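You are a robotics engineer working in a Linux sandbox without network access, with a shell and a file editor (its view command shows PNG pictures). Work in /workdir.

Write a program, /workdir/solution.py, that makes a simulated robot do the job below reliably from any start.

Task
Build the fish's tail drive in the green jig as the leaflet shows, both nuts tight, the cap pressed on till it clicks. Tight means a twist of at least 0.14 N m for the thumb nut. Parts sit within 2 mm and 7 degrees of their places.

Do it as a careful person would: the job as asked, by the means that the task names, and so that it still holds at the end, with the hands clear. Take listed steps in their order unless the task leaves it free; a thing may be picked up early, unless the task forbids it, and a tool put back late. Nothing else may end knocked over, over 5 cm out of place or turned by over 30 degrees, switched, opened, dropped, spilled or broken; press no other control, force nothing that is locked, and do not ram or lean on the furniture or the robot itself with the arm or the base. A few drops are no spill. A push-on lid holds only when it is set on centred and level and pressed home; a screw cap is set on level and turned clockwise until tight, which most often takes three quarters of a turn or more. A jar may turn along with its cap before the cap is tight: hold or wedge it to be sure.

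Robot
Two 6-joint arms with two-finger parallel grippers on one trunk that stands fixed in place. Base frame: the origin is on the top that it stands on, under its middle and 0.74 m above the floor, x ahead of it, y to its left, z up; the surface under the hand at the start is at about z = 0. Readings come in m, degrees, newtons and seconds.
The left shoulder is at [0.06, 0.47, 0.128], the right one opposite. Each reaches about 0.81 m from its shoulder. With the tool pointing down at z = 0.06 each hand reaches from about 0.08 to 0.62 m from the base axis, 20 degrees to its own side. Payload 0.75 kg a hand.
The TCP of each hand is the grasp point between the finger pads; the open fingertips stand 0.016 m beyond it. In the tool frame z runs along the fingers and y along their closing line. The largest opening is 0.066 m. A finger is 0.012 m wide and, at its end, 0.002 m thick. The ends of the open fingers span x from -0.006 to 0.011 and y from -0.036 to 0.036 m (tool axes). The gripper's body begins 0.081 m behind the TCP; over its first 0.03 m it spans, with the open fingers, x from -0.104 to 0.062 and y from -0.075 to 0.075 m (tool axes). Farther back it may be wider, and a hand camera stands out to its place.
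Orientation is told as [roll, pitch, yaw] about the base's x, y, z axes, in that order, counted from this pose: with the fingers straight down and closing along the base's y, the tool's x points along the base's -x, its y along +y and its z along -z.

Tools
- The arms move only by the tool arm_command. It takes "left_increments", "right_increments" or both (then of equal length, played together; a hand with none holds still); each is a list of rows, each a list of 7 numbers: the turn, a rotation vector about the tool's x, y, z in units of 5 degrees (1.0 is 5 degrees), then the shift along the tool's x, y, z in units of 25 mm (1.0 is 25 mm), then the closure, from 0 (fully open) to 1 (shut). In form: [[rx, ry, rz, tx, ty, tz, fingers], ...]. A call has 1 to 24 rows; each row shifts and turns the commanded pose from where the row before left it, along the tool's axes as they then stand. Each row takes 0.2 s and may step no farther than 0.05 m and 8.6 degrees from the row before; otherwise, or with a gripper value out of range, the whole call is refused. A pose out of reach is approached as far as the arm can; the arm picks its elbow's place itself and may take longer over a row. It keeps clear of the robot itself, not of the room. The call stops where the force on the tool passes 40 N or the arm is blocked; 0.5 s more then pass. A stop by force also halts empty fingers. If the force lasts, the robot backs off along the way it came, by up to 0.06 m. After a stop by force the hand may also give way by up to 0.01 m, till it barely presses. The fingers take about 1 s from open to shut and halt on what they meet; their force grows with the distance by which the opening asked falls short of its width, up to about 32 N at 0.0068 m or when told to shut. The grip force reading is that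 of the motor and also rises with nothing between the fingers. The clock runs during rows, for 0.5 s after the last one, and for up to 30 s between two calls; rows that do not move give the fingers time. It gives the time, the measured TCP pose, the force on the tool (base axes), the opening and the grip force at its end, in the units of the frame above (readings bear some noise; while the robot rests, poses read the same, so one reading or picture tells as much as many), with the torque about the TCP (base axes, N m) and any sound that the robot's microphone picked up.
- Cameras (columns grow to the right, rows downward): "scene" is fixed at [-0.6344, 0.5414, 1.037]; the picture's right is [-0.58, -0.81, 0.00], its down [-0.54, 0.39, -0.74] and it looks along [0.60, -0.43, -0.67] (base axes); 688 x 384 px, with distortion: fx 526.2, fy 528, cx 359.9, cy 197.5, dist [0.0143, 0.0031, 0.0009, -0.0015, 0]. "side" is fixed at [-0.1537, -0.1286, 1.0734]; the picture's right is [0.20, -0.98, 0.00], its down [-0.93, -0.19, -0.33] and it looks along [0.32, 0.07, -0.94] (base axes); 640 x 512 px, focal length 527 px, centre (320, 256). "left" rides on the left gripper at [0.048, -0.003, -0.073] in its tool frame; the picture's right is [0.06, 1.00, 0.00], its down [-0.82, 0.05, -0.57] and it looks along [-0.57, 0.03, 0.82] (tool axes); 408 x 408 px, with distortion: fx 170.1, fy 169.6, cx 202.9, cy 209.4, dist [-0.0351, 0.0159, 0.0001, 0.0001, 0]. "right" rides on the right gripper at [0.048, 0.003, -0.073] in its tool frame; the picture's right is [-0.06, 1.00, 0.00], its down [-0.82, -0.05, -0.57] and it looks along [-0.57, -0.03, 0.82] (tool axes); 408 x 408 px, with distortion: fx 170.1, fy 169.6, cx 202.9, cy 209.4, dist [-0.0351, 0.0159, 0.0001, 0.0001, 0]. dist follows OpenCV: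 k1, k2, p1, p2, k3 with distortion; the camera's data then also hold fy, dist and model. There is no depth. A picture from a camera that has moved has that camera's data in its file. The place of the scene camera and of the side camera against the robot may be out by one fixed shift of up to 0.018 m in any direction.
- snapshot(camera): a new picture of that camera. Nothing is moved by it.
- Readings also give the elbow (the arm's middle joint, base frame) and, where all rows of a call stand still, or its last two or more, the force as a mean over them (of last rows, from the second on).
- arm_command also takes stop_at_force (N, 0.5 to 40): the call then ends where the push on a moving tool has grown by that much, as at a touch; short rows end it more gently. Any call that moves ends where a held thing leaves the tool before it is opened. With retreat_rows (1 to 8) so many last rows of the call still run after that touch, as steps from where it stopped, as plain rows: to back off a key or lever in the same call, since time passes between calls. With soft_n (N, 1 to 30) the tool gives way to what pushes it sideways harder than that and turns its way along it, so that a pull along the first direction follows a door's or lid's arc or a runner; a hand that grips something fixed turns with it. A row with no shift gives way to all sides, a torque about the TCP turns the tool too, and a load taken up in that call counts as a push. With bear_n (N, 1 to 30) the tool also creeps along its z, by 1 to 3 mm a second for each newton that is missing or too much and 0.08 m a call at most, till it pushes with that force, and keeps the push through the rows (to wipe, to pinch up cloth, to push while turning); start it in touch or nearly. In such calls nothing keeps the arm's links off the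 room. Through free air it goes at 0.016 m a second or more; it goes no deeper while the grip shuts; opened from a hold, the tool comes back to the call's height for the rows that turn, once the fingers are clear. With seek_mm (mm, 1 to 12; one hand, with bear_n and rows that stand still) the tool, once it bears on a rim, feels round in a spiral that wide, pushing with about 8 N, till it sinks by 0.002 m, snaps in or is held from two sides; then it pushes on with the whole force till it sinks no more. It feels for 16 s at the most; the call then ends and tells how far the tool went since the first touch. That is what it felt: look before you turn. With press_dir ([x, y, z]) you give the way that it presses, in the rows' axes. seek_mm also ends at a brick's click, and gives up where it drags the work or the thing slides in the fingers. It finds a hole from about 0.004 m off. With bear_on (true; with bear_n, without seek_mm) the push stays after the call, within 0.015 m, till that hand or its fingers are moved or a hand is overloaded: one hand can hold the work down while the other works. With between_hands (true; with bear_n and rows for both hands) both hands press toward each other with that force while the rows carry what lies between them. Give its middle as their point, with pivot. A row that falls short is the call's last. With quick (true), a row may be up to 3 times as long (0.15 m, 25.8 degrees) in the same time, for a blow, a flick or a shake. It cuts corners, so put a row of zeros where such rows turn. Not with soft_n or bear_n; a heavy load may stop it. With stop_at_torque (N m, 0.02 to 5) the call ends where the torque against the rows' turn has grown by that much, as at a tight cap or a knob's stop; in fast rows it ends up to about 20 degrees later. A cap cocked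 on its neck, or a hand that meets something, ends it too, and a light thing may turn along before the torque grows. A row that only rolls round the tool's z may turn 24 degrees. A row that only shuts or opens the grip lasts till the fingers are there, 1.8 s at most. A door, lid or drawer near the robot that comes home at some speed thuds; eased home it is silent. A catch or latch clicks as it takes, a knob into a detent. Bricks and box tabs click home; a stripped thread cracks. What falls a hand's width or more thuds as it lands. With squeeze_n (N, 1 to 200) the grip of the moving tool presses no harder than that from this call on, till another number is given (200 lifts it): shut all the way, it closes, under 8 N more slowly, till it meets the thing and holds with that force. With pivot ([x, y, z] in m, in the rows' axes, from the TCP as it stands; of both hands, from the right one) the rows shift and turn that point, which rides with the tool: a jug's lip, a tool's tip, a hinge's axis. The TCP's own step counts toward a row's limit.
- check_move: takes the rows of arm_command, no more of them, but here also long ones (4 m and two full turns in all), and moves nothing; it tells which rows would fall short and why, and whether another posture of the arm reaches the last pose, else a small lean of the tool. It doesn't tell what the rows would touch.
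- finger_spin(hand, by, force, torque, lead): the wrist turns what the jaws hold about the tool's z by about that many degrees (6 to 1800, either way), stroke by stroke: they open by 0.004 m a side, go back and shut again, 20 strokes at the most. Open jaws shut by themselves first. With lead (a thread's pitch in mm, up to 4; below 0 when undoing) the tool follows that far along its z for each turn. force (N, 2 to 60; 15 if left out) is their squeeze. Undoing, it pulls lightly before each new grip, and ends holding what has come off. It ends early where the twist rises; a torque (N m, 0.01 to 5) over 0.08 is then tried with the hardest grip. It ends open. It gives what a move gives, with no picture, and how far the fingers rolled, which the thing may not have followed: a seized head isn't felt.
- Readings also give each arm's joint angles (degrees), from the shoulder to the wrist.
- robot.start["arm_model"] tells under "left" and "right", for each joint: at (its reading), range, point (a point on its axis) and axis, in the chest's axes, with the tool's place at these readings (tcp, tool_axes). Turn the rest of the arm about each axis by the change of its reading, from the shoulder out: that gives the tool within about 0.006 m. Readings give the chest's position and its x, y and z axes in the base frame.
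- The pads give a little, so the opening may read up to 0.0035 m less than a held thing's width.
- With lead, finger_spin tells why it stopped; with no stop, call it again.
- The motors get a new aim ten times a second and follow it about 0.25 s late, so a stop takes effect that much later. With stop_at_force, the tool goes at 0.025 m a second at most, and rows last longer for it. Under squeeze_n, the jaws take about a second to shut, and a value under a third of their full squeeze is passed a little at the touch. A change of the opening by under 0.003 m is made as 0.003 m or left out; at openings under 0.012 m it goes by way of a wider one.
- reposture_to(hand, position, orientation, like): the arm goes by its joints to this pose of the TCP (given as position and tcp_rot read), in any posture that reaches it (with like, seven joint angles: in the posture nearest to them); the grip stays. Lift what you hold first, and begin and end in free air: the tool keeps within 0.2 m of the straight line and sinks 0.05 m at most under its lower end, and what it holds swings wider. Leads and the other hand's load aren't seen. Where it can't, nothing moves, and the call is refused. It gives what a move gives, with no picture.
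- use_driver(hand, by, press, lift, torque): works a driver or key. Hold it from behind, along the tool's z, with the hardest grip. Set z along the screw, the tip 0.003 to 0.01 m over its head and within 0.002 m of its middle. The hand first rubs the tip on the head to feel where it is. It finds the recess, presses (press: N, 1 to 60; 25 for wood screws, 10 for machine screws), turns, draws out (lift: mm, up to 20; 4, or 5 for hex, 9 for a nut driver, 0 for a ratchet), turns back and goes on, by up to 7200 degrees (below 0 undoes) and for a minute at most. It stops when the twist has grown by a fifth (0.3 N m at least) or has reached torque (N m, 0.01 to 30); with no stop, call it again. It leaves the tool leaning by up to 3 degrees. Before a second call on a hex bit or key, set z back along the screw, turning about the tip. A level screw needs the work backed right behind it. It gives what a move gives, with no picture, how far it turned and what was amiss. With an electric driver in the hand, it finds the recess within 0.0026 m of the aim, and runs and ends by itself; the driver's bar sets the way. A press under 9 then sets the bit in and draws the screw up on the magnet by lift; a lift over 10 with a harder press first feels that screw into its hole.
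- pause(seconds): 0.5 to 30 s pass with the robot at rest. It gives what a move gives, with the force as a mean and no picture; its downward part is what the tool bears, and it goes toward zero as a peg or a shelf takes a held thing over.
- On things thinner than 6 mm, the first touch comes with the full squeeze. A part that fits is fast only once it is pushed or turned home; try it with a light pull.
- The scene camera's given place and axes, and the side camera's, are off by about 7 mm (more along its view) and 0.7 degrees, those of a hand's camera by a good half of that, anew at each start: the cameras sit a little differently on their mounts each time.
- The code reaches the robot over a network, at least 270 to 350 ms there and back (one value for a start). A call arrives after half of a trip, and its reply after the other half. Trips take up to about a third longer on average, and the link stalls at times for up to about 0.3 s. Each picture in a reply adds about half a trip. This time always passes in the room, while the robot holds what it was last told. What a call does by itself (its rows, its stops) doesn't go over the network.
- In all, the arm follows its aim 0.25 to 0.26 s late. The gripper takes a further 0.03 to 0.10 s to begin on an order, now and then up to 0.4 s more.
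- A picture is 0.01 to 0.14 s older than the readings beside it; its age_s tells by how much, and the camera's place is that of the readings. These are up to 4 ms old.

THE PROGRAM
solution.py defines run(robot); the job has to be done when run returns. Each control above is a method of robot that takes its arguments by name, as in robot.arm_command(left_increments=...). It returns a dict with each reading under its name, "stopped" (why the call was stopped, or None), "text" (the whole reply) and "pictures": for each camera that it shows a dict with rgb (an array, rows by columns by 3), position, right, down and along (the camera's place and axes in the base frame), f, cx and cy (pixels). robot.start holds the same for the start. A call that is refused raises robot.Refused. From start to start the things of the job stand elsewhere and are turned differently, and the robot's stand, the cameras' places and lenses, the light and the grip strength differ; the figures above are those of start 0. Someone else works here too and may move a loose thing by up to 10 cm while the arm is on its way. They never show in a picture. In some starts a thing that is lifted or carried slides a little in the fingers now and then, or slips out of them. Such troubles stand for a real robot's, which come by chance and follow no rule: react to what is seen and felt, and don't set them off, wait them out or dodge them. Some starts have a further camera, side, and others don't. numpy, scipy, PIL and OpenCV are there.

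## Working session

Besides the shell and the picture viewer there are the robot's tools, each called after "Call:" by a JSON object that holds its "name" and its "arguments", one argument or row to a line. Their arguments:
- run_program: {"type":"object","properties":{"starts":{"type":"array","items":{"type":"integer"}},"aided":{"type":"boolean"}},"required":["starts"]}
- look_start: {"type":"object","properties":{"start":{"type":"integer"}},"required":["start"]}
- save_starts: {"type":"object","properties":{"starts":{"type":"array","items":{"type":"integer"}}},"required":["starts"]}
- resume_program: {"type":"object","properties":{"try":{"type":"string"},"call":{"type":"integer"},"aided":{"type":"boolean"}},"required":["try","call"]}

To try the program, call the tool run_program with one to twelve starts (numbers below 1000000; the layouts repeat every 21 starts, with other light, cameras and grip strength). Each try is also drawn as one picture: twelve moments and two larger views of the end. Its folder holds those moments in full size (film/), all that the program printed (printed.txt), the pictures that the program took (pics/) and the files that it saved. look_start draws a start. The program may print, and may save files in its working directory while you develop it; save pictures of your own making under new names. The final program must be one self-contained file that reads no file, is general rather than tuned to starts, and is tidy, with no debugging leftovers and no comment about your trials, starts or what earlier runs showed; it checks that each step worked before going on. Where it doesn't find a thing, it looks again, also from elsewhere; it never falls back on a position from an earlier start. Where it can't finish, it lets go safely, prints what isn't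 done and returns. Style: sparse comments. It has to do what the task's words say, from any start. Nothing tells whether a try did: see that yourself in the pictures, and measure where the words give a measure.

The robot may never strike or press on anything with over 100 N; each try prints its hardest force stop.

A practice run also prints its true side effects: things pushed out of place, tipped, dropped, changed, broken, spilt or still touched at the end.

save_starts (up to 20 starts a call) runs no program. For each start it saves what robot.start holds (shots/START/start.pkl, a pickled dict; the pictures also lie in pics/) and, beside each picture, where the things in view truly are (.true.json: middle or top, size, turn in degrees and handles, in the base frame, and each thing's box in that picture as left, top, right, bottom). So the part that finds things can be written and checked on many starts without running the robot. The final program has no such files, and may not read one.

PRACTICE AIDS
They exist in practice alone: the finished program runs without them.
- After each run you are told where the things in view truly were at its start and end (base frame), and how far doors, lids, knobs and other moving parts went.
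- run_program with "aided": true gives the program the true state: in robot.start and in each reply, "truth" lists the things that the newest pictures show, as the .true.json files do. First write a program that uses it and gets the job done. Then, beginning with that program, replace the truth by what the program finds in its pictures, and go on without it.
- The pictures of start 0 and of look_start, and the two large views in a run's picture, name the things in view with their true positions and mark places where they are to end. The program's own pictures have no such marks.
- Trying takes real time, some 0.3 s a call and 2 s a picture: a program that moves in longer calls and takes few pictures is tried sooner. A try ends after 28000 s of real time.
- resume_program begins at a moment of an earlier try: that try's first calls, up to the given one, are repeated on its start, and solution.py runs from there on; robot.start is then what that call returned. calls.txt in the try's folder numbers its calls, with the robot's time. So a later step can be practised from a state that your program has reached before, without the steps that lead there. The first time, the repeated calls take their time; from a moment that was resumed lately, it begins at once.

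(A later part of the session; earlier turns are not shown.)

```bash
cd /workdir; cat src/o_fasten.py
```

```text
# ---------------------------------------------------------------- fastening

THREAD = 6 * MM
PITCH = 1 * MM
CLICK = 1.5 * MM


class Fitter(Builder):
    """Does the whole job."""

    def __init__(self, robot):
        super().__init__(robot)
        self.turned, self.drag, self.fast, self.done = {'nut 1': 0.0, 'nut 2': 0.0}, [], set(), []

    def wrist_pose(self, arm, place, angle):
        """The upright pose at a place with the last joint at that angle, or None."""
        out = place - arm.chain.base
        q = arm.joints(pointing_down(place, np.arctan2(out[1], out[0])))
        return None if q is None else pointing_down(place, heading(arm.true(np.r_[q[:5], arm.chain.clockwise * angle])))

    def wrist_range(self, arm, name):
        """The widest range of the last joint in which the hand turns freely on a nut."""
        place = (self.seat(name) @ PARTS[name].hold(0, 0))[:3, 3]
        space, runs = self.work_space(arm, name), [[]]
        for angle in np.arange(-150, 151, 10) * DEG:
            T = self.wrist_pose(arm, place, angle)
            q = None if T is None else arm.joints(T)
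            if q is not None and space.clearance(q) > 0.01:
                runs[-1].append(angle)
            else:
                runs.append([])
        run = max(runs, key=len) or [0.0]
        return run[0], run[-1]

    def tighten(self, name):
        def ease(arm):
            return min(np.ptp(self.wrist_range(arm, name)), np.pi) - 5 * norm(self.seat(name)[:3, 3] - arm.chain.base)

        arm = self.use(max(self.arms, key=ease))
        if name not in self.fast:
            self.screw(arm, name)
        if self.inspect(arm, name, -THREAD) != 0:
            raise Trouble(f'{name} is tight but does not look down')

    def screw(self, arm, name):
        """Turns a nut, stroke by stroke, till it is tight."""
        part, (low, high) = PARTS[name], self.wrist_range(arm, name)
        if high - low < 50 * DEG:
            raise Trouble(f'no room to turn {name}')
        arm.sync()
        arm.set_gap(0.031)
        arm.width, tool = part.width, part.hold(0, 0)[:3, 3]
        self.space(arm).go(self.wrist_pose(arm, self.seat(name)[:3, 3] + tool + 0.024 * UP, low))
        seat = self.sight_seated(look(arm), name)[0].seat
        while self.turned[name] < 12 * 2 * np.pi:
            turns = self.turned[name] / (2 * np.pi)
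            goal = self.wrist_pose(arm, seat[:3, 3] + tool - min(turns * PITCH, THREAD) * UP, low)
            for _ in range(3):
                arm.through([shift(z=0.004) @ goal, goal], 0.04)
                if norm(arm.miss(goal)[:2]) < 0.8 * MM:
                    break
            arm.set_gap(0)
            arm.send([arm.aim_q] * 2)
            if not arm.holds:
                raise Trouble(f'the fingers did not close on {name}')
            arm.send([arm.chain.refine(shift(z=-2 * MM) @ arm.aim, arm.aim_q)])
            start = arm.rolled
            if self.stroke(arm, high, turns + (high - low) / (2 * np.pi) < 4.6):
                self.fast.add(name)
            self.turned[name] += arm.rolled - start
            arm.set_gap(0.031)
            if name in self.fast:
                arm.straight(shift(z=0.03) @ arm.tool, 0.05, False)
                arm.sync()
                return
            arm.sync()
            arm.roll(low - arm.rolled, 23 * DEG)
        raise Trouble(f'{name} does not get tight')

    def stroke(self, arm, high, brisk):
        """Turns a gripped nut clockwise; tells whether it has got tight."""
        if brisk and arm.roll(high - arm.rolled, 20 * DEG, stop_at_torque=0.12):
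            self.drag.append(abs(arm.twist))
            return False
        while arm.rolled < high + 12 * DEG:
            twist = abs(arm.twist) - np.median(self.drag or [0.05])
            if twist > 0.185:
                return True
            if twist < 0.05 and arm.rolled > high - 30 * DEG:
                break
            arm.roll((4 if twist > 0.05 else 12) * DEG, 12 * DEG)
        return False

    def press_cap(self):
        top = self.seat('cap')[:3, 3] + (MESH['cap'].high[2] + TIP) * UP
        options = []
        for arm in self.arms:
            space = self.work_space(arm, 'cap')
            for yaw in np.arange(0, 360, 30) * DEG:
                T = pointing_down(top, yaw) @ shift(-PAD)
                options.append((strain(space, T) + 4 * norm(top - arm.chain.base), arm, T))
        _, arm, goal = min(options, key=cost_of)
        self.use(arm).sync()
        if 'cap' not in self.fast:
            self.press(arm, goal)
        if self.inspect(arm, 'cap', -CLICK) != 0:
            raise Trouble('the cap does not look down')

    def press(self, arm, goal):
        """Bears down on the cap with shut fingers till it clicks."""
        arm.set_gap(0.03)
        self.space(arm).go(shift(z=0.012) @ goal)
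        seat = self.sight_seated(look(arm), 'cap')[0].seat
        goal = shift(*(seat[:3, 3] - self.seat('cap')[:3, 3])) @ goal
        arm.set_gap(0)
        arm.straight(shift(z=2 * MM) @ goal, 0.03)
        # Under load the soft arm gives way outward, which the aim makes up for.
        inward = arm.chain.base[:2] - goal[:2, 3]
        step = shift(*(1.75 * MM * inward / norm(inward)), -5 * MM)
        self.rig.heard, aims = '', [arm.aim_q]
        try:
            while not self.rig.clicked and len(aims) < 14:
                aims.append(arm.chain.refine(step @ arm.aim, arm.aim_q))
                arm.send(aims[-1:])
            arm.send(aims[-2::-1])
        finally:
            if self.rig.clicked:
                self.fast.add('cap')
            arm.straight(shift(z=0.02) @ arm.tool, 0.05, False)
            arm.sync()
        arm.set_gap(0.03)
        if 'cap' not in self.fast:
            raise Trouble('the cap did not click')

    def sort_nuts(self):
        """Gives each stud the nut that is easier to bring, once the fin is out of the way."""
        things = self.things
        if 'nut 1' in things and 'nut 2' in things:
            options = [things, {**things, 'nut 1': things['nut 2'], 'nut 2': things['nut 1']}]
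            costs = []
            for option in options:
                self.things = {name: T for name, T in option.items() if name != 'fin'}
                costs.append(sum(min(self.plan(name).cost, 20) for name in ('nut 1', 'nut 2')))
            self.things = options[np.argmin(costs)]

    def room_to_turn(self, name):
        self.make_room(self.seat(name)[:3, 3],
                       lambda: 420 * DEG / (DEG + max(np.ptp(self.wrist_range(arm, name)) for arm in self.arms)))

    def build(self):
        self.persist(self.take_stock)
        for name in PARTS:
            if name == 'nut 1':
                self.sort_nuts()
            if kind(name) == 'nut':
                self.persist(self.room_to_turn, name)
            self.persist(self.install, name)
            if kind(name) == 'nut':
                self.drag = []
                self.persist(self.tighten, name)
            if name == 'cap':
                self.persist(self.press_cap)
            self.done.append(name)

    def leave(self):
        """Puts down what is still held and takes the hands clear."""
        def unload(arm):
            if arm.load:
                self.put_down(arm)

        for step in (unload, self.park):
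            for arm in self.arms:
                with contextlib.suppress(Trouble):
                    self.persist(step, arm)


def run(robot):
    job = Fitter(robot)
    try:
        job.build()
        print('The tail drive is built.')
    except Exception as error:
        print(f'Stopped: {error!r}. Not done: {", ".join(name for name in PARTS if name not in job.done)}.')
    job.leave()
```

```bash
cd /workdir; cat src/c_parts.py src/d_fit.py
```

```text
def finger_mesh(side):
    # height, front edge, back edge, inner face, outer face
    levels = [(-84.1, 15.4, -24.6, 10.1, 25.0), (-59.4, 19.4, -18.7, 7.55, 25.0), (-57.2, 24.4, -23.7, 7.3, 25.0),
              (-54.1, 26.7, -25.9, 7.0, 25.6), (-50.6, 27.5, -25.9, 6.63, 25.5), (-47.0, 27.3, -24.7, 6.27, 24.9),
              (-43.5, 23.4, -23.3, 5.9, 24.3), (-38.9, 19.1, -21.5, 5.44, 25.95), (15.8, 8.42, -1.57, -0.18, 1.59)]
    loops = [lift([(front, side * inner), (front, side * outer), (back, side * outer), (back, side * inner)][::side], z)
             for z, front, back, inner, outer in levels]
    m = Mesh('black')
    for i, (lower, upper) in enumerate(zip(loops, loops[1:])):
        for k in range(4):
            m.quad('inner' if k == 3 else f'rim {i}', [lower[k], lower[(k + 1) % 4], upper[(k + 1) % 4], upper[k]])
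    m.lid('tip', loops[-1])
    return m.finish()


def jig_mesh():
    m = Mesh('green')
    m.box('plate', -91.6, 91.6, -37.85, 37.85, 0.5, 10)
    for s in (-1, 1):
        m.box(f'wall {s}', s * 80.9, s * 86.65, -32.65, 32.65, 10, 15.4)
        for k in (-1, 1):
            m.box(f'wall {s}', s * 50.3, s * 80.9, k * 26.9, k * 32.65, 10, 15.4)
        m.box(f'tab {s}', s * 91.6, s * 113.7, -12.1, 12.1, 0.5, 4.6)
    m.paint = 'none'
    for s in (-1, 1):
        m.lathe(f'screw {s}', s * 103.9, 0, [(4.6, 4.6), (4.6, 7.3)])
    return m.finish()


def pin(r, z0, z1):
    return [(r, z0), (r, z1 - 0.7), (r - 0.6, z1)]


def chassis_mesh():
    m = Mesh('grey')
    m.box('plate', -80, 80, -26.05, 26.05, 0, 4)
    for k in (-1, 1):
        m.box(f'rail {k}', -29.5, 29.5, k * 26.05, k * 23.1, 4, 12.3)
        m.lathe(f'post {k}', k * 71.1, 0, [(5.5, 4), (5.5, 28.9)])
        m.lathe('stop', 47.4, k * 8.4, [(1.8, 4), (1.8, 24)], 12)
        m.box('side', -61.1, -55.2, k * 10.8, k * 13.2, 4, 10.5)
        m.box('side', -36.4, -30.5, k * 10.8, k * 13.2, 4, 10.5)
        m.box('front', -30.5, -28.1, k * 4.8, k * 13.2, 4, 11)
    m.box('back', -63.5, -61.1, -13.2, 13.2, 4, 12)
    for x, foot, top in ((-12.5, 4, 15.6), (7.5, 11, 23.6), (34.5, 18.3, 28.6)):
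        if foot > 4:
            m.lathe(f'boss {x}', x, 0, [(4.2, 4), (4.2, foot)])
        m.lathe(f'pin {x}', x, 0, pin(2, foot, top), 12)
    m.paint = 'steel'
    for k in (-1, 1):
        m.lathe(f'stud {k}', k * 71.1, 0, pin(2.8, 28.9, 46.9))
    return m.finish()


def motor_mesh():
    def along(outline, *ends):
        return [np.c_[np.full(len(outline), x), outline[:, 0], outline[:, 1] + 7.5] for x in ends]

    def can(r, half):
        a = np.arcsin(half / r) * np.linspace(-1, 1, 4)
        side = r * np.c_[np.cos(a), np.sin(a)]
        return np.r_[side, -side]

    m = Mesh('red')
    m.loft('end', along(can(9.75, 7.3), -19.25, -15.3))
    m.paint = 'steel'
    m.loft('can', along(can(9.95, 7.5), -15.3, 9.5))
    m.loft('shaft', along(circle(1, 6), 9.5, 13.5))
    m.paint = 'brass'
    m.loft('pinion', along(circle(3.08, 10), 13.5, 19))
    return m.finish()


def gear_mesh(paint, teeth, pitch, top):
    m = Mesh(paint)
    outline = toothed(pitch - 1.05, pitch + 1, teeth)
    roots = np.stack([outline[0::4], outline[3::4]], 1).reshape(-1, 2)
    m.band('teeth', lift(outline, 0), lift(outline, 4.1))
    for k in range(0, len(outline), 4):
        m.quad('wheel', lift(outline[k:k + 4], 4.1))
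    m.band('wheel', lift(roots, 4.1), lift(shrunk(roots, 4), 4.1))
    m.lid('wheel', lift(circle(pitch - 1, 16), 0)[::-1])
    m.ring('pinion', circle(5.25, 16), circle(2.15, 16), 4.1, top)
    return m.finish()


def sector_mesh():
    m = Mesh('red')
    outline, apex = -toothed(21.05, 22.9, 360 / 8.15, -4, 9), (5.7, 0)
    loop = np.r_[outline, [apex]]
    m.band('teeth', lift(loop, 0), lift(loop, 3.8))
    for k in range(0, len(outline), 4):
        m.quad('sector', lift(outline[k:k + 4], 3.8))
        m.quad('sector', lift([apex, outline[k], outline[k + 3], outline[min(k + 4, len(outline) - 1)]], 3.8))
    m.lathe('hub', 0, 0, [(6.33, 0), (6.33, 17.8)])
    m.box('tail', 0, 16.8, -2.9, 2.9, 0, 3.75)
    m.box('square', -3.97, 3.97, -3.97, 3.97, 17.8, 24.5)
    m.lathe('peg', 0, 0, pin(2.35, 24.5, 33.7), 12)
    return m.finish()


def bridge_mesh():
    m = Mesh('grey')
    m.pierced('bar', 159.8, 23.95, 5.8, [(-71.1, circle(3.3, 16)), (34.5, circle(7.05, 16)), (71.1, circle(3.3, 16))])
    return m.finish()


def rest_mesh():
    m = Mesh('wood')
    for k in (-1, 1):
        m.box(f'foot {k}', k * 57.3, k * 47.7, -24.8, 24.8, 0, 12)
    m.box('spine', -47.7, 47.7, -8, 8, 0, 11)
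    return m.finish()


def nut_mesh():
    m = Mesh('brass')
    m.lathe('collar', 0, 0, [(8.4, 0), (8.4, 4.3)])
    m.band('knurl', lift(circle(10.55, 24), 4.3), lift(circle(10.55, 24), 15.8), True)
    m.band('top', lift(circle(10.55, 24), 15.8), lift(circle(4.1, 24), 15.8))
    m.paint = 'none'
    m.band('sink', lift(circle(4.1, 24), 15.8), lift(circle(3.25, 24), 14.9), True)
    m.band('bore', lift(circle(3.25, 24), 14.9), lift(circle(3.25, 24), 0), True)
    return m.finish()


def arm_mesh():
    m = Mesh('white')
    m.pierced('bar', 90, 16.3, 8.5, [(0, 4.05 * np.array([(1, 1), (-1, 1), (-1, -1), (1, -1.0)]))])
    for k in (-1, 1):
        m.lathe(f'peg {k}', k * 37, 0, pin(2.15, 8.5, 22.5), 12)
    return m.finish()


def cap_mesh():
    m = Mesh('blue')
    m.lathe('cap', 0, 0, [(7, 0), (7, 11.3), (5.5, 12.6)], 24)
    return m.finish()


def stand_mesh():
    m = Mesh('wood')
    m.box('block', -54.8, 54.8, -29.8, 29.8, 0, 12)
    m.paint = 'none'
    for k in (-1, 1):
        m.lathe('pin', k * 37, 0, [(1.8, 12), (1.8, 24)], 8)
    return m.finish()


def fin_mesh():
    def upright(outline, y):
        return np.array([(x, y, z) for x, z in outline])

    m = Mesh('orange')
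    section = [(-5.9, 20), (5.9, 20), (5.9, 29.7), (4.5, 31.1), (-4.5, 31.1), (-5.9, 29.7)]
    m.loft('bar', [np.array([(x, y, z) for y, z in section]) for x in (-43.2, 43.2)])
    foot, tip, knee = (43, 31.1), (99.4, 162.6), (47.4, 142.6)
    half = [(0, 31.1), foot, tip, knee, (0, 133.5)]
    for k in (-1, 1):
        m.lathe(f'socket {k}', k * 37, 0, [(5.5, 0), (5.5, 20)])
        m.loft(f'rib {k}', [lift(circle(1.45, 4, k * x, 0), z) for x, z in (foot, tip)])
        outline = np.array(half) * [k, 1]
        for side in (-1, 1):
            for piece in ([0, 1, 3, 4], [1, 2, 3, 3]):
                m.quad('sail', upright(outline[piece], -0.15 * side)[::side * k])
        for edge in (outline[2:4], outline[3:5]):
            m.quad('rim', np.r_[upright(edge, 0.15), upright(edge[::-1], -0.15)][::k])
    return m.finish()


def leaflet_mesh():
    m = Mesh('white')
    m.loft('card', [np.array([(x, -96, 0), (x, 96, 0), (x, 1, 265), (x, -1, 265)]) for x in (-210, 210)])
    return m.finish()


def foot_mesh():
    m = Mesh('none')
    m.loft('plate', [lift(circle(0.95 * 113, 8) @ spin(np.pi / 8)[:2, :2], z) for z in (0, 12)])
    m.lathe('column', 0, 0, [(68, 12), (68, 150)], 14)
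    return m.finish()


def post_mesh():
    m = Mesh('none')
    m.lathe('post', 0, 0, [(45, 0), (45, 30), (24, 45), (24, 560)], 14)
    return m.finish()


FINGERS = [finger_mesh(1), finger_mesh(-1)]
MESH = dict(jig=jig_mesh(), chassis=chassis_mesh(), motor=motor_mesh(), crown=gear_mesh('white', 28, 13.05, 15.9),
            middle=gear_mesh('blue', 32, 15, 15.1), sector=sector_mesh(), bridge=bridge_mesh(), rest=rest_mesh(),
            nut=nut_mesh(), arm=arm_mesh(), cap=cap_mesh(), stand=stand_mesh(), fin=fin_mesh(), leaflet=leaflet_mesh(),
            foot=foot_mesh(), post=post_mesh())


# ---------------------------------------------------------------- rendering and model fitting

class View:
    """An undistorted picture."""

    def __init__(self, picture, blur=0.7):
        self.f, self.cx, self.cy = (float(picture[k]) for k in ('f', 'cx', 'cy'))
        rgb = np.asarray(picture['rgb'])[:, :, :3].astype(np.float32)
        self.h, self.w = rgb.shape[:2]
        ideal = np.array([[self.f, 0, self.cx], [0, self.f, self.cy], [0, 0, 1]])
        real = ideal.copy()
        real[1, 1] = picture.get('fy', self.f)
        maps = cv2.initUndistortRectifyMap(real, np.asarray(picture.get('dist', np.zeros(5)), float), None,
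                                           ideal, (self.w, self.h), cv2.CV_32FC1)
        self.rgb = cv2.remap(rgb, *maps, cv2.INTER_CUBIC, borderMode=cv2.BORDER_REPLICATE)
        axes = np.array([picture['right'], picture['down'], picture['along']], float).T
        u, _, vt = np.linalg.svd(axes)
        self.given = pose(u @ vt, picture['position'])
        self.blur, self.maps = blur, {}

    def project(self, points):
        points = np.asarray(points, float)
        return points[..., :2] / np.maximum(points[..., 2:], 1e-3) * self.f + [self.cx, self.cy]

    def rays(self, u, v):
        """Directions through pixels, in the base frame."""
        return np.c_[(u - self.cx) / self.f, (v - self.cy) / self.f, np.ones(len(u))] @ self.pose[:3, :3].T

    def window(self, points, margin):
        points = points[points[:, 2] > 0.01]
        if not len(points):
            return None
        uv = self.project(points)
        x0, y0 = np.maximum(np.floor(uv.min(0) - margin), 0).astype(int)
        x1, y1 = np.minimum(np.ceil(uv.max(0) + margin), [self.w, self.h]).astype(int)
        return (x0, y0, x1 - x0, y1 - y0) if min(x1 - x0, y1 - y0) > 4 else None


def spread(counts):
    owner = np.repeat(np.arange(len(counts)), counts)
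    return owner, np.arange(len(owner)) - np.repeat(np.cumsum(counts) - counts, counts)


def raster(view, quads, window, fine):
    """Index of the nearest quad (0 for none, else index + 1) and inverse depth, at `fine` samples a pixel."""
    w, h = int(window[2] * fine), int(window[3] * fine)
    step = 1 / (fine * view.f)
    x0 = (window[0] - 0.5 - view.cx) / view.f + step / 2
    y0 = (window[1] - 0.5 - view.cy) / view.f + step / 2
    normal = np.cross(quads[:, 2] - quads[:, 0], quads[:, 3] - quads[:, 1])
    offset = (normal * quads[:, 0]).sum(1)
    shown = np.flatnonzero((offset < -1e-13) & (quads[:, :, 2].max(1) > 0.005))
    q, plane = quads[shown], normal[shown] / offset[shown, None]
    rows = (q[:, :, 1] / np.maximum(q[:, :, 2], 1e-6) - y0) / step
    behind = q[:, :, 2].min(1) < 0.001
    top = np.where(behind, 0, np.ceil(rows.min(1)).clip(0, h)).astype(int)
    end = np.where(behind, h, (np.floor(rows.max(1)) + 1).clip(0, h)).astype(int)
    face, row = spread(np.maximum(end - top, 0))
    row += top[face]
    y = y0 + row * step
    edges = np.cross(np.roll(q, -1, 1), q)[face]
    a, rest = edges[:, :, 0], edges[:, :, 1] * y[:, None] + edges[:, :, 2]
    a = np.where(np.abs(a) < 1e-20, 1e-20, a)
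    bound = np.where(np.abs(edges).sum(2) > 0, (-rest / a - x0) / step, -1.0)
    left = np.ceil(np.where(a > 0, bound, -1).max(1)).clip(0, w).astype(int)
    right = (np.floor(np.where(a < 0, bound, w).min(1)) + 1).clip(0, w).astype(int)
    counts = np.maximum(right - left, 0)
    near = plane[face, 0] * (x0 + left * step) + plane[face, 1] * y + plane[face, 2]
    start = (np.clip(near * 2 ** 24, 0, 2 ** 40).astype(np.int64) << 14) + shown[face] + 1
    slope = np.clip(plane[face, 0] * step * 2 ** 24, -2 ** 30, 2 ** 30).astype(np.int64) << 14
    buffer = np.zeros(w * h, np.int64)
    for some in np.array_split(np.arange(len(counts)), counts.sum() // 100000 + 1):
        span, run = spread(counts[some])
        np.maximum.at(buffer, (row[some] * w + left[some])[span] + run, start[some][span] + slope[some][span] * run)
    buffer = buffer.reshape(h, w)
    return (buffer & 0x3FFF).astype(np.int32), (buffer >> 14).astype(np.float32) / 2 ** 24


def smooth(image, sigma):
    if sigma < 0.2:
        return image
    return cv2.GaussianBlur(image, (0, 0), sigma, borderType=cv2.BORDER_REPLICATE).reshape(image.shape)


class Match:
    """Compares the edges of rendered bodies, each a (mesh, pose in the camera), with a picture."""

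    def __init__(self, view, bodies, window, scale=1, fine=3):
        self.view, self.bodies, self.scale, self.fine = view, bodies, scale, fine
        x0, y0 = window[:2]
        self.w, self.h = w, h = max(window[2] // scale, 1), max(window[3] // scale, 1)
        self.window = (x0, y0, w * scale, h * scale)
        quads = np.concatenate([apply(T, mesh.faces) for mesh, T in bodies])
        index, self.nearness = raster(view, quads, self.window, fine / scale + 1e-9)
        starts = np.cumsum([1] + [len(mesh.faces) for mesh, _ in bodies])
        self.alike = np.concatenate([[0]] + [mesh.alike + k for (mesh, _), k in zip(bodies, starts)]).astype(np.int32)
        self.index = self.alike[index]
        self.owner = np.r_[-1, np.repeat(np.arange(len(bodies)), [len(mesh.faces) for mesh, _ in bodies])]
        self.shading = sparse.block_diag([np.zeros((1, 1))] + [m.shading for m, _ in bodies], 'csr', np.float32)
        self.picture = cv2.resize(view.rgb[y0:y0 + h * scale, x0:x0 + w * scale], (w, h),
                                  interpolation=cv2.INTER_AREA)
        self.sigma = np.hypot(view.blur / scale, 0.5)
        self.edges = self.find_edges()
        marks = np.zeros(h * w, np.uint8)
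        for edge in self.edges:
            marks[edge[0]] = 1
        self.used = np.flatnonzero(cv2.dilate(marks.reshape(h, w), np.ones((5, 5), np.uint8)))
        self.solve_colours()

    def find_edges(self):
        found = []
        for axis, (dy, dx) in enumerate(((0, 1), (1, 0))):
            rows, cols = self.index.shape
            y, x = np.nonzero(self.index[:rows - dy, :cols - dx] != self.index[dy:, dx:])
            a, b = self.index[y, x], self.index[y + dy, x + dx]
            na, nb = self.nearness[y, x], self.nearness[y + dy, x + dx]
            owner = self.owner[np.where(na > nb, a, b)]
            u = (x + 0.5 + dx / 2) * self.scale / self.fine + self.window[0] - 0.5
            v = (y + 0.5 + dy / 2) * self.scale / self.fine + self.window[1] - 0.5
            cell = y // self.fine * self.w + x // self.fine
            across = (x + dx) // self.fine + (y + dy) // self.fine * self.w
            found.append((cell, across, a, b, owner, (u - self.view.cx) / self.view.f,
                          (v - self.view.cy) / self.view.f, np.maximum(na, nb), axis))
        return found

    def band_pass(self, image, sigma):
        low = smooth(image, sigma)
        return (low - smooth(low, 1.6)).reshape(self.w * self.h, -1)[self.used]

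    def coverage(self):
        n = self.fine
        by_pixel = self.index.reshape(self.h, n, self.w, n).transpose(0, 2, 1, 3).ravel()
        return sparse.csr_matrix((np.full(len(by_pixel), 1 / n ** 2, np.float32), by_pixel,
                                  np.arange(0, len(by_pixel) + 1, n * n)), (self.w * self.h, len(self.owner)))

    def solve_colours(self):
        self.seen = self.band_pass(self.picture, 0.5)
        self.colours = np.zeros((len(self.owner), 3), np.float32)
        self.error, self.weight, self.noise = self.seen, np.ones(len(self.used), np.float32), 1.0
        terms = (self.coverage() @ self.shading).tocsc()
        present = np.flatnonzero(np.diff(terms.indptr))
        if not len(present) or len(self.used) < 20:
            return
        basis = np.hstack([self.band_pass(terms[:, some].toarray(order='C').reshape(self.h, self.w, -1), self.sigma)
                           for some in np.array_split(present, len(present) // 16 + 1)])
        for _ in range(3):
            weighted = basis.T * self.weight
            solution = np.linalg.solve(weighted @ basis + 0.01 * np.eye(len(present)), weighted @ self.seen)
            self.error = self.seen - basis @ solution.astype(np.float32)
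            power = (self.error ** 2).mean(1)
            self.noise = max(float(np.sqrt(np.median(power))) * 1.3, 0.15)
            local = np.zeros(self.h * self.w, np.float32)
            local[self.used] = power
            local = smooth(local.reshape(self.h, self.w), 1.2).ravel()[self.used]
            self.weight = 1 / (1 + local / (2 * self.noise) ** 2)
        self.colours = (self.shading[:, present] @ solution).astype(np.float32)

    def slopes(self, body):
        """Change of the band-passed rendering with a twist of that body in the camera frame."""
        total = np.zeros((self.h * self.w, 18), np.float32)
        for cell, across, a, b, owner, x, y, near, axis in self.edges:
            k = np.flatnonzero(owner == body)
            x, y, near, zero = x[k], y[k], near[k], np.zeros(len(k))
            flow = ([near, zero, -x * near, -x * y, 1 + x * x, -y] if axis == 0 else
                    [zero, near, -y * near, -1 - y * y, x * y, x])
            jump = (self.colours[a[k]] - self.colours[b[k]]) * (self.view.f / self.scale / self.fine / 2)
            change = (jump[:, :, None] * np.stack(flow, 1)[:, None, :]).reshape(-1, 18).astype(np.float32)
            both = sparse.csc_matrix((np.ones(2 * len(k), np.float32), np.c_[cell[k], across[k]].ravel(),
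                                      np.arange(0, 2 * len(k) + 1, 2)), (self.h * self.w, len(k)))
            total += both @ change
        return self.band_pass(total.reshape(self.h, self.w, 18), self.sigma).reshape(-1, 6)

    def gain(self):
        """Edge energy that the rendering explains."""
        return float((self.seen ** 2).sum() - (self.error ** 2).sum())

    def lead(self, other):
        """From 1, if the picture sides with this rendering wherever the two differ, down to -1."""
        difference = np.zeros((self.h * self.w, 3), np.float32)
        difference[self.used] += self.seen - self.error
        difference[other.used] -= other.seen - other.error
        return (self.gain() - other.gain()) / float((difference ** 2).sum() + 1)

    def share(self, body):
        """Part of the edge energy along that body's edges that the rendering explains."""
        near = np.zeros(self.h * self.w, np.float32)
        for edge in self.edges:
            near[edge[0][edge[4] == body]] = 1
        near = cv2.dilate(near.reshape(self.h, self.w), np.ones((3, 3), np.uint8)).ravel()[self.used]
        return float(1 - (near @ (self.error ** 2).sum(1) + 1) / (near @ (self.seen ** 2).sum(1) + 1))


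class Shot:
    """A view and the meshes in it, of which the first few set the window."""

    def __init__(self, view, meshes, framed, limit=None):
        self.view, self.meshes, self.framed, self.limit, self.last = view, meshes, framed, limit, None

    def poses(self, x):
        """The meshes' poses in the camera for these values of the unknowns."""
        raise NotImplementedError

    def match(self, x, scale=1, window=None):
        placed = self.poses(x)
        window = window or self.frame(x, scale)
        if window is None:
            return None
        fine = 4 if window[2] * window[3] < 12000 * scale ** 2 else 3
        return Match(self.view, list(zip(self.meshes, placed)), window, scale, fine)

    def frame(self, x, scale=1):
        placed = self.poses(x)
        points = np.concatenate([apply(placed[i], self.meshes[i].points) for i in range(self.framed)])
        window = self.view.window(points, 5 * scale + 2)
        if window and self.limit:
            x0, y0 = np.maximum(window[:2], self.limit[:2])
            x1, y1 = np.minimum(np.add(window[:2], window[2:]), np.add(self.limit[:2], self.limit[2:]))
            window = (x0, y0, x1 - x0, y1 - y0) if min(x1 - x0, y1 - y0) > 4 else None
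        return window

    def equations(self, x, scale):
        self.last = match = self.match(x, scale)
        if match is None or len(match.used) < 20:
            return 0.0, 0.0
        placed = self.poses(x)
        moved = [self.poses(x + 1e-6 * e) for e in np.eye(len(x))]
        J = np.zeros((3 * len(match.used), len(x)), np.float32)
        for body, T in enumerate(placed):
            D = np.array([m[body] @ inv(T) - np.eye(4) for m in moved]) / 1e-6
            chain = np.stack([D[:, 0, 3], D[:, 1, 3], D[:, 2, 3], D[:, 2, 1], D[:, 0, 2], D[:, 1, 0]])
            if np.abs(chain).max() > 1e-4:
                J += match.slopes(body) @ chain.astype(np.float32)
        # Neighbouring pixels and the three colours are far from independent.
        weighted = J.T * (np.repeat(match.weight, 3) / (match.noise ** 2 * 40))
        return (weighted @ J).astype(float), (weighted @ match.error.ravel()).astype(float)


def fit(shots, sigma, start=None, scales=(2, 1), rounds=8):
    """Gauss-Newton for unknowns with a prior of zero and the given spread; gives them and their information."""
    sigma = np.asarray(sigma, float)
    prior = np.diag(sigma ** -2.0) if sigma.ndim == 1 else np.linalg.inv(sigma)
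    x = np.zeros(len(sigma)) if start is None else np.array(start, float)
    H = np.zeros_like(prior)
    for scale in scales:
        for _ in range(rounds):
            parts = [shot.equations(x, scale) for shot in shots]
            H = sum(p[0] for p in parts) + np.zeros_like(prior)
            step = np.linalg.solve(H + prior, sum(p[1] for p in parts) - prior @ x)
            x = x + 1.2 * step
            if step @ (H + prior) @ step < (0.5 if scale == scales[-1] else 3.0):
                break
    return x, H
```

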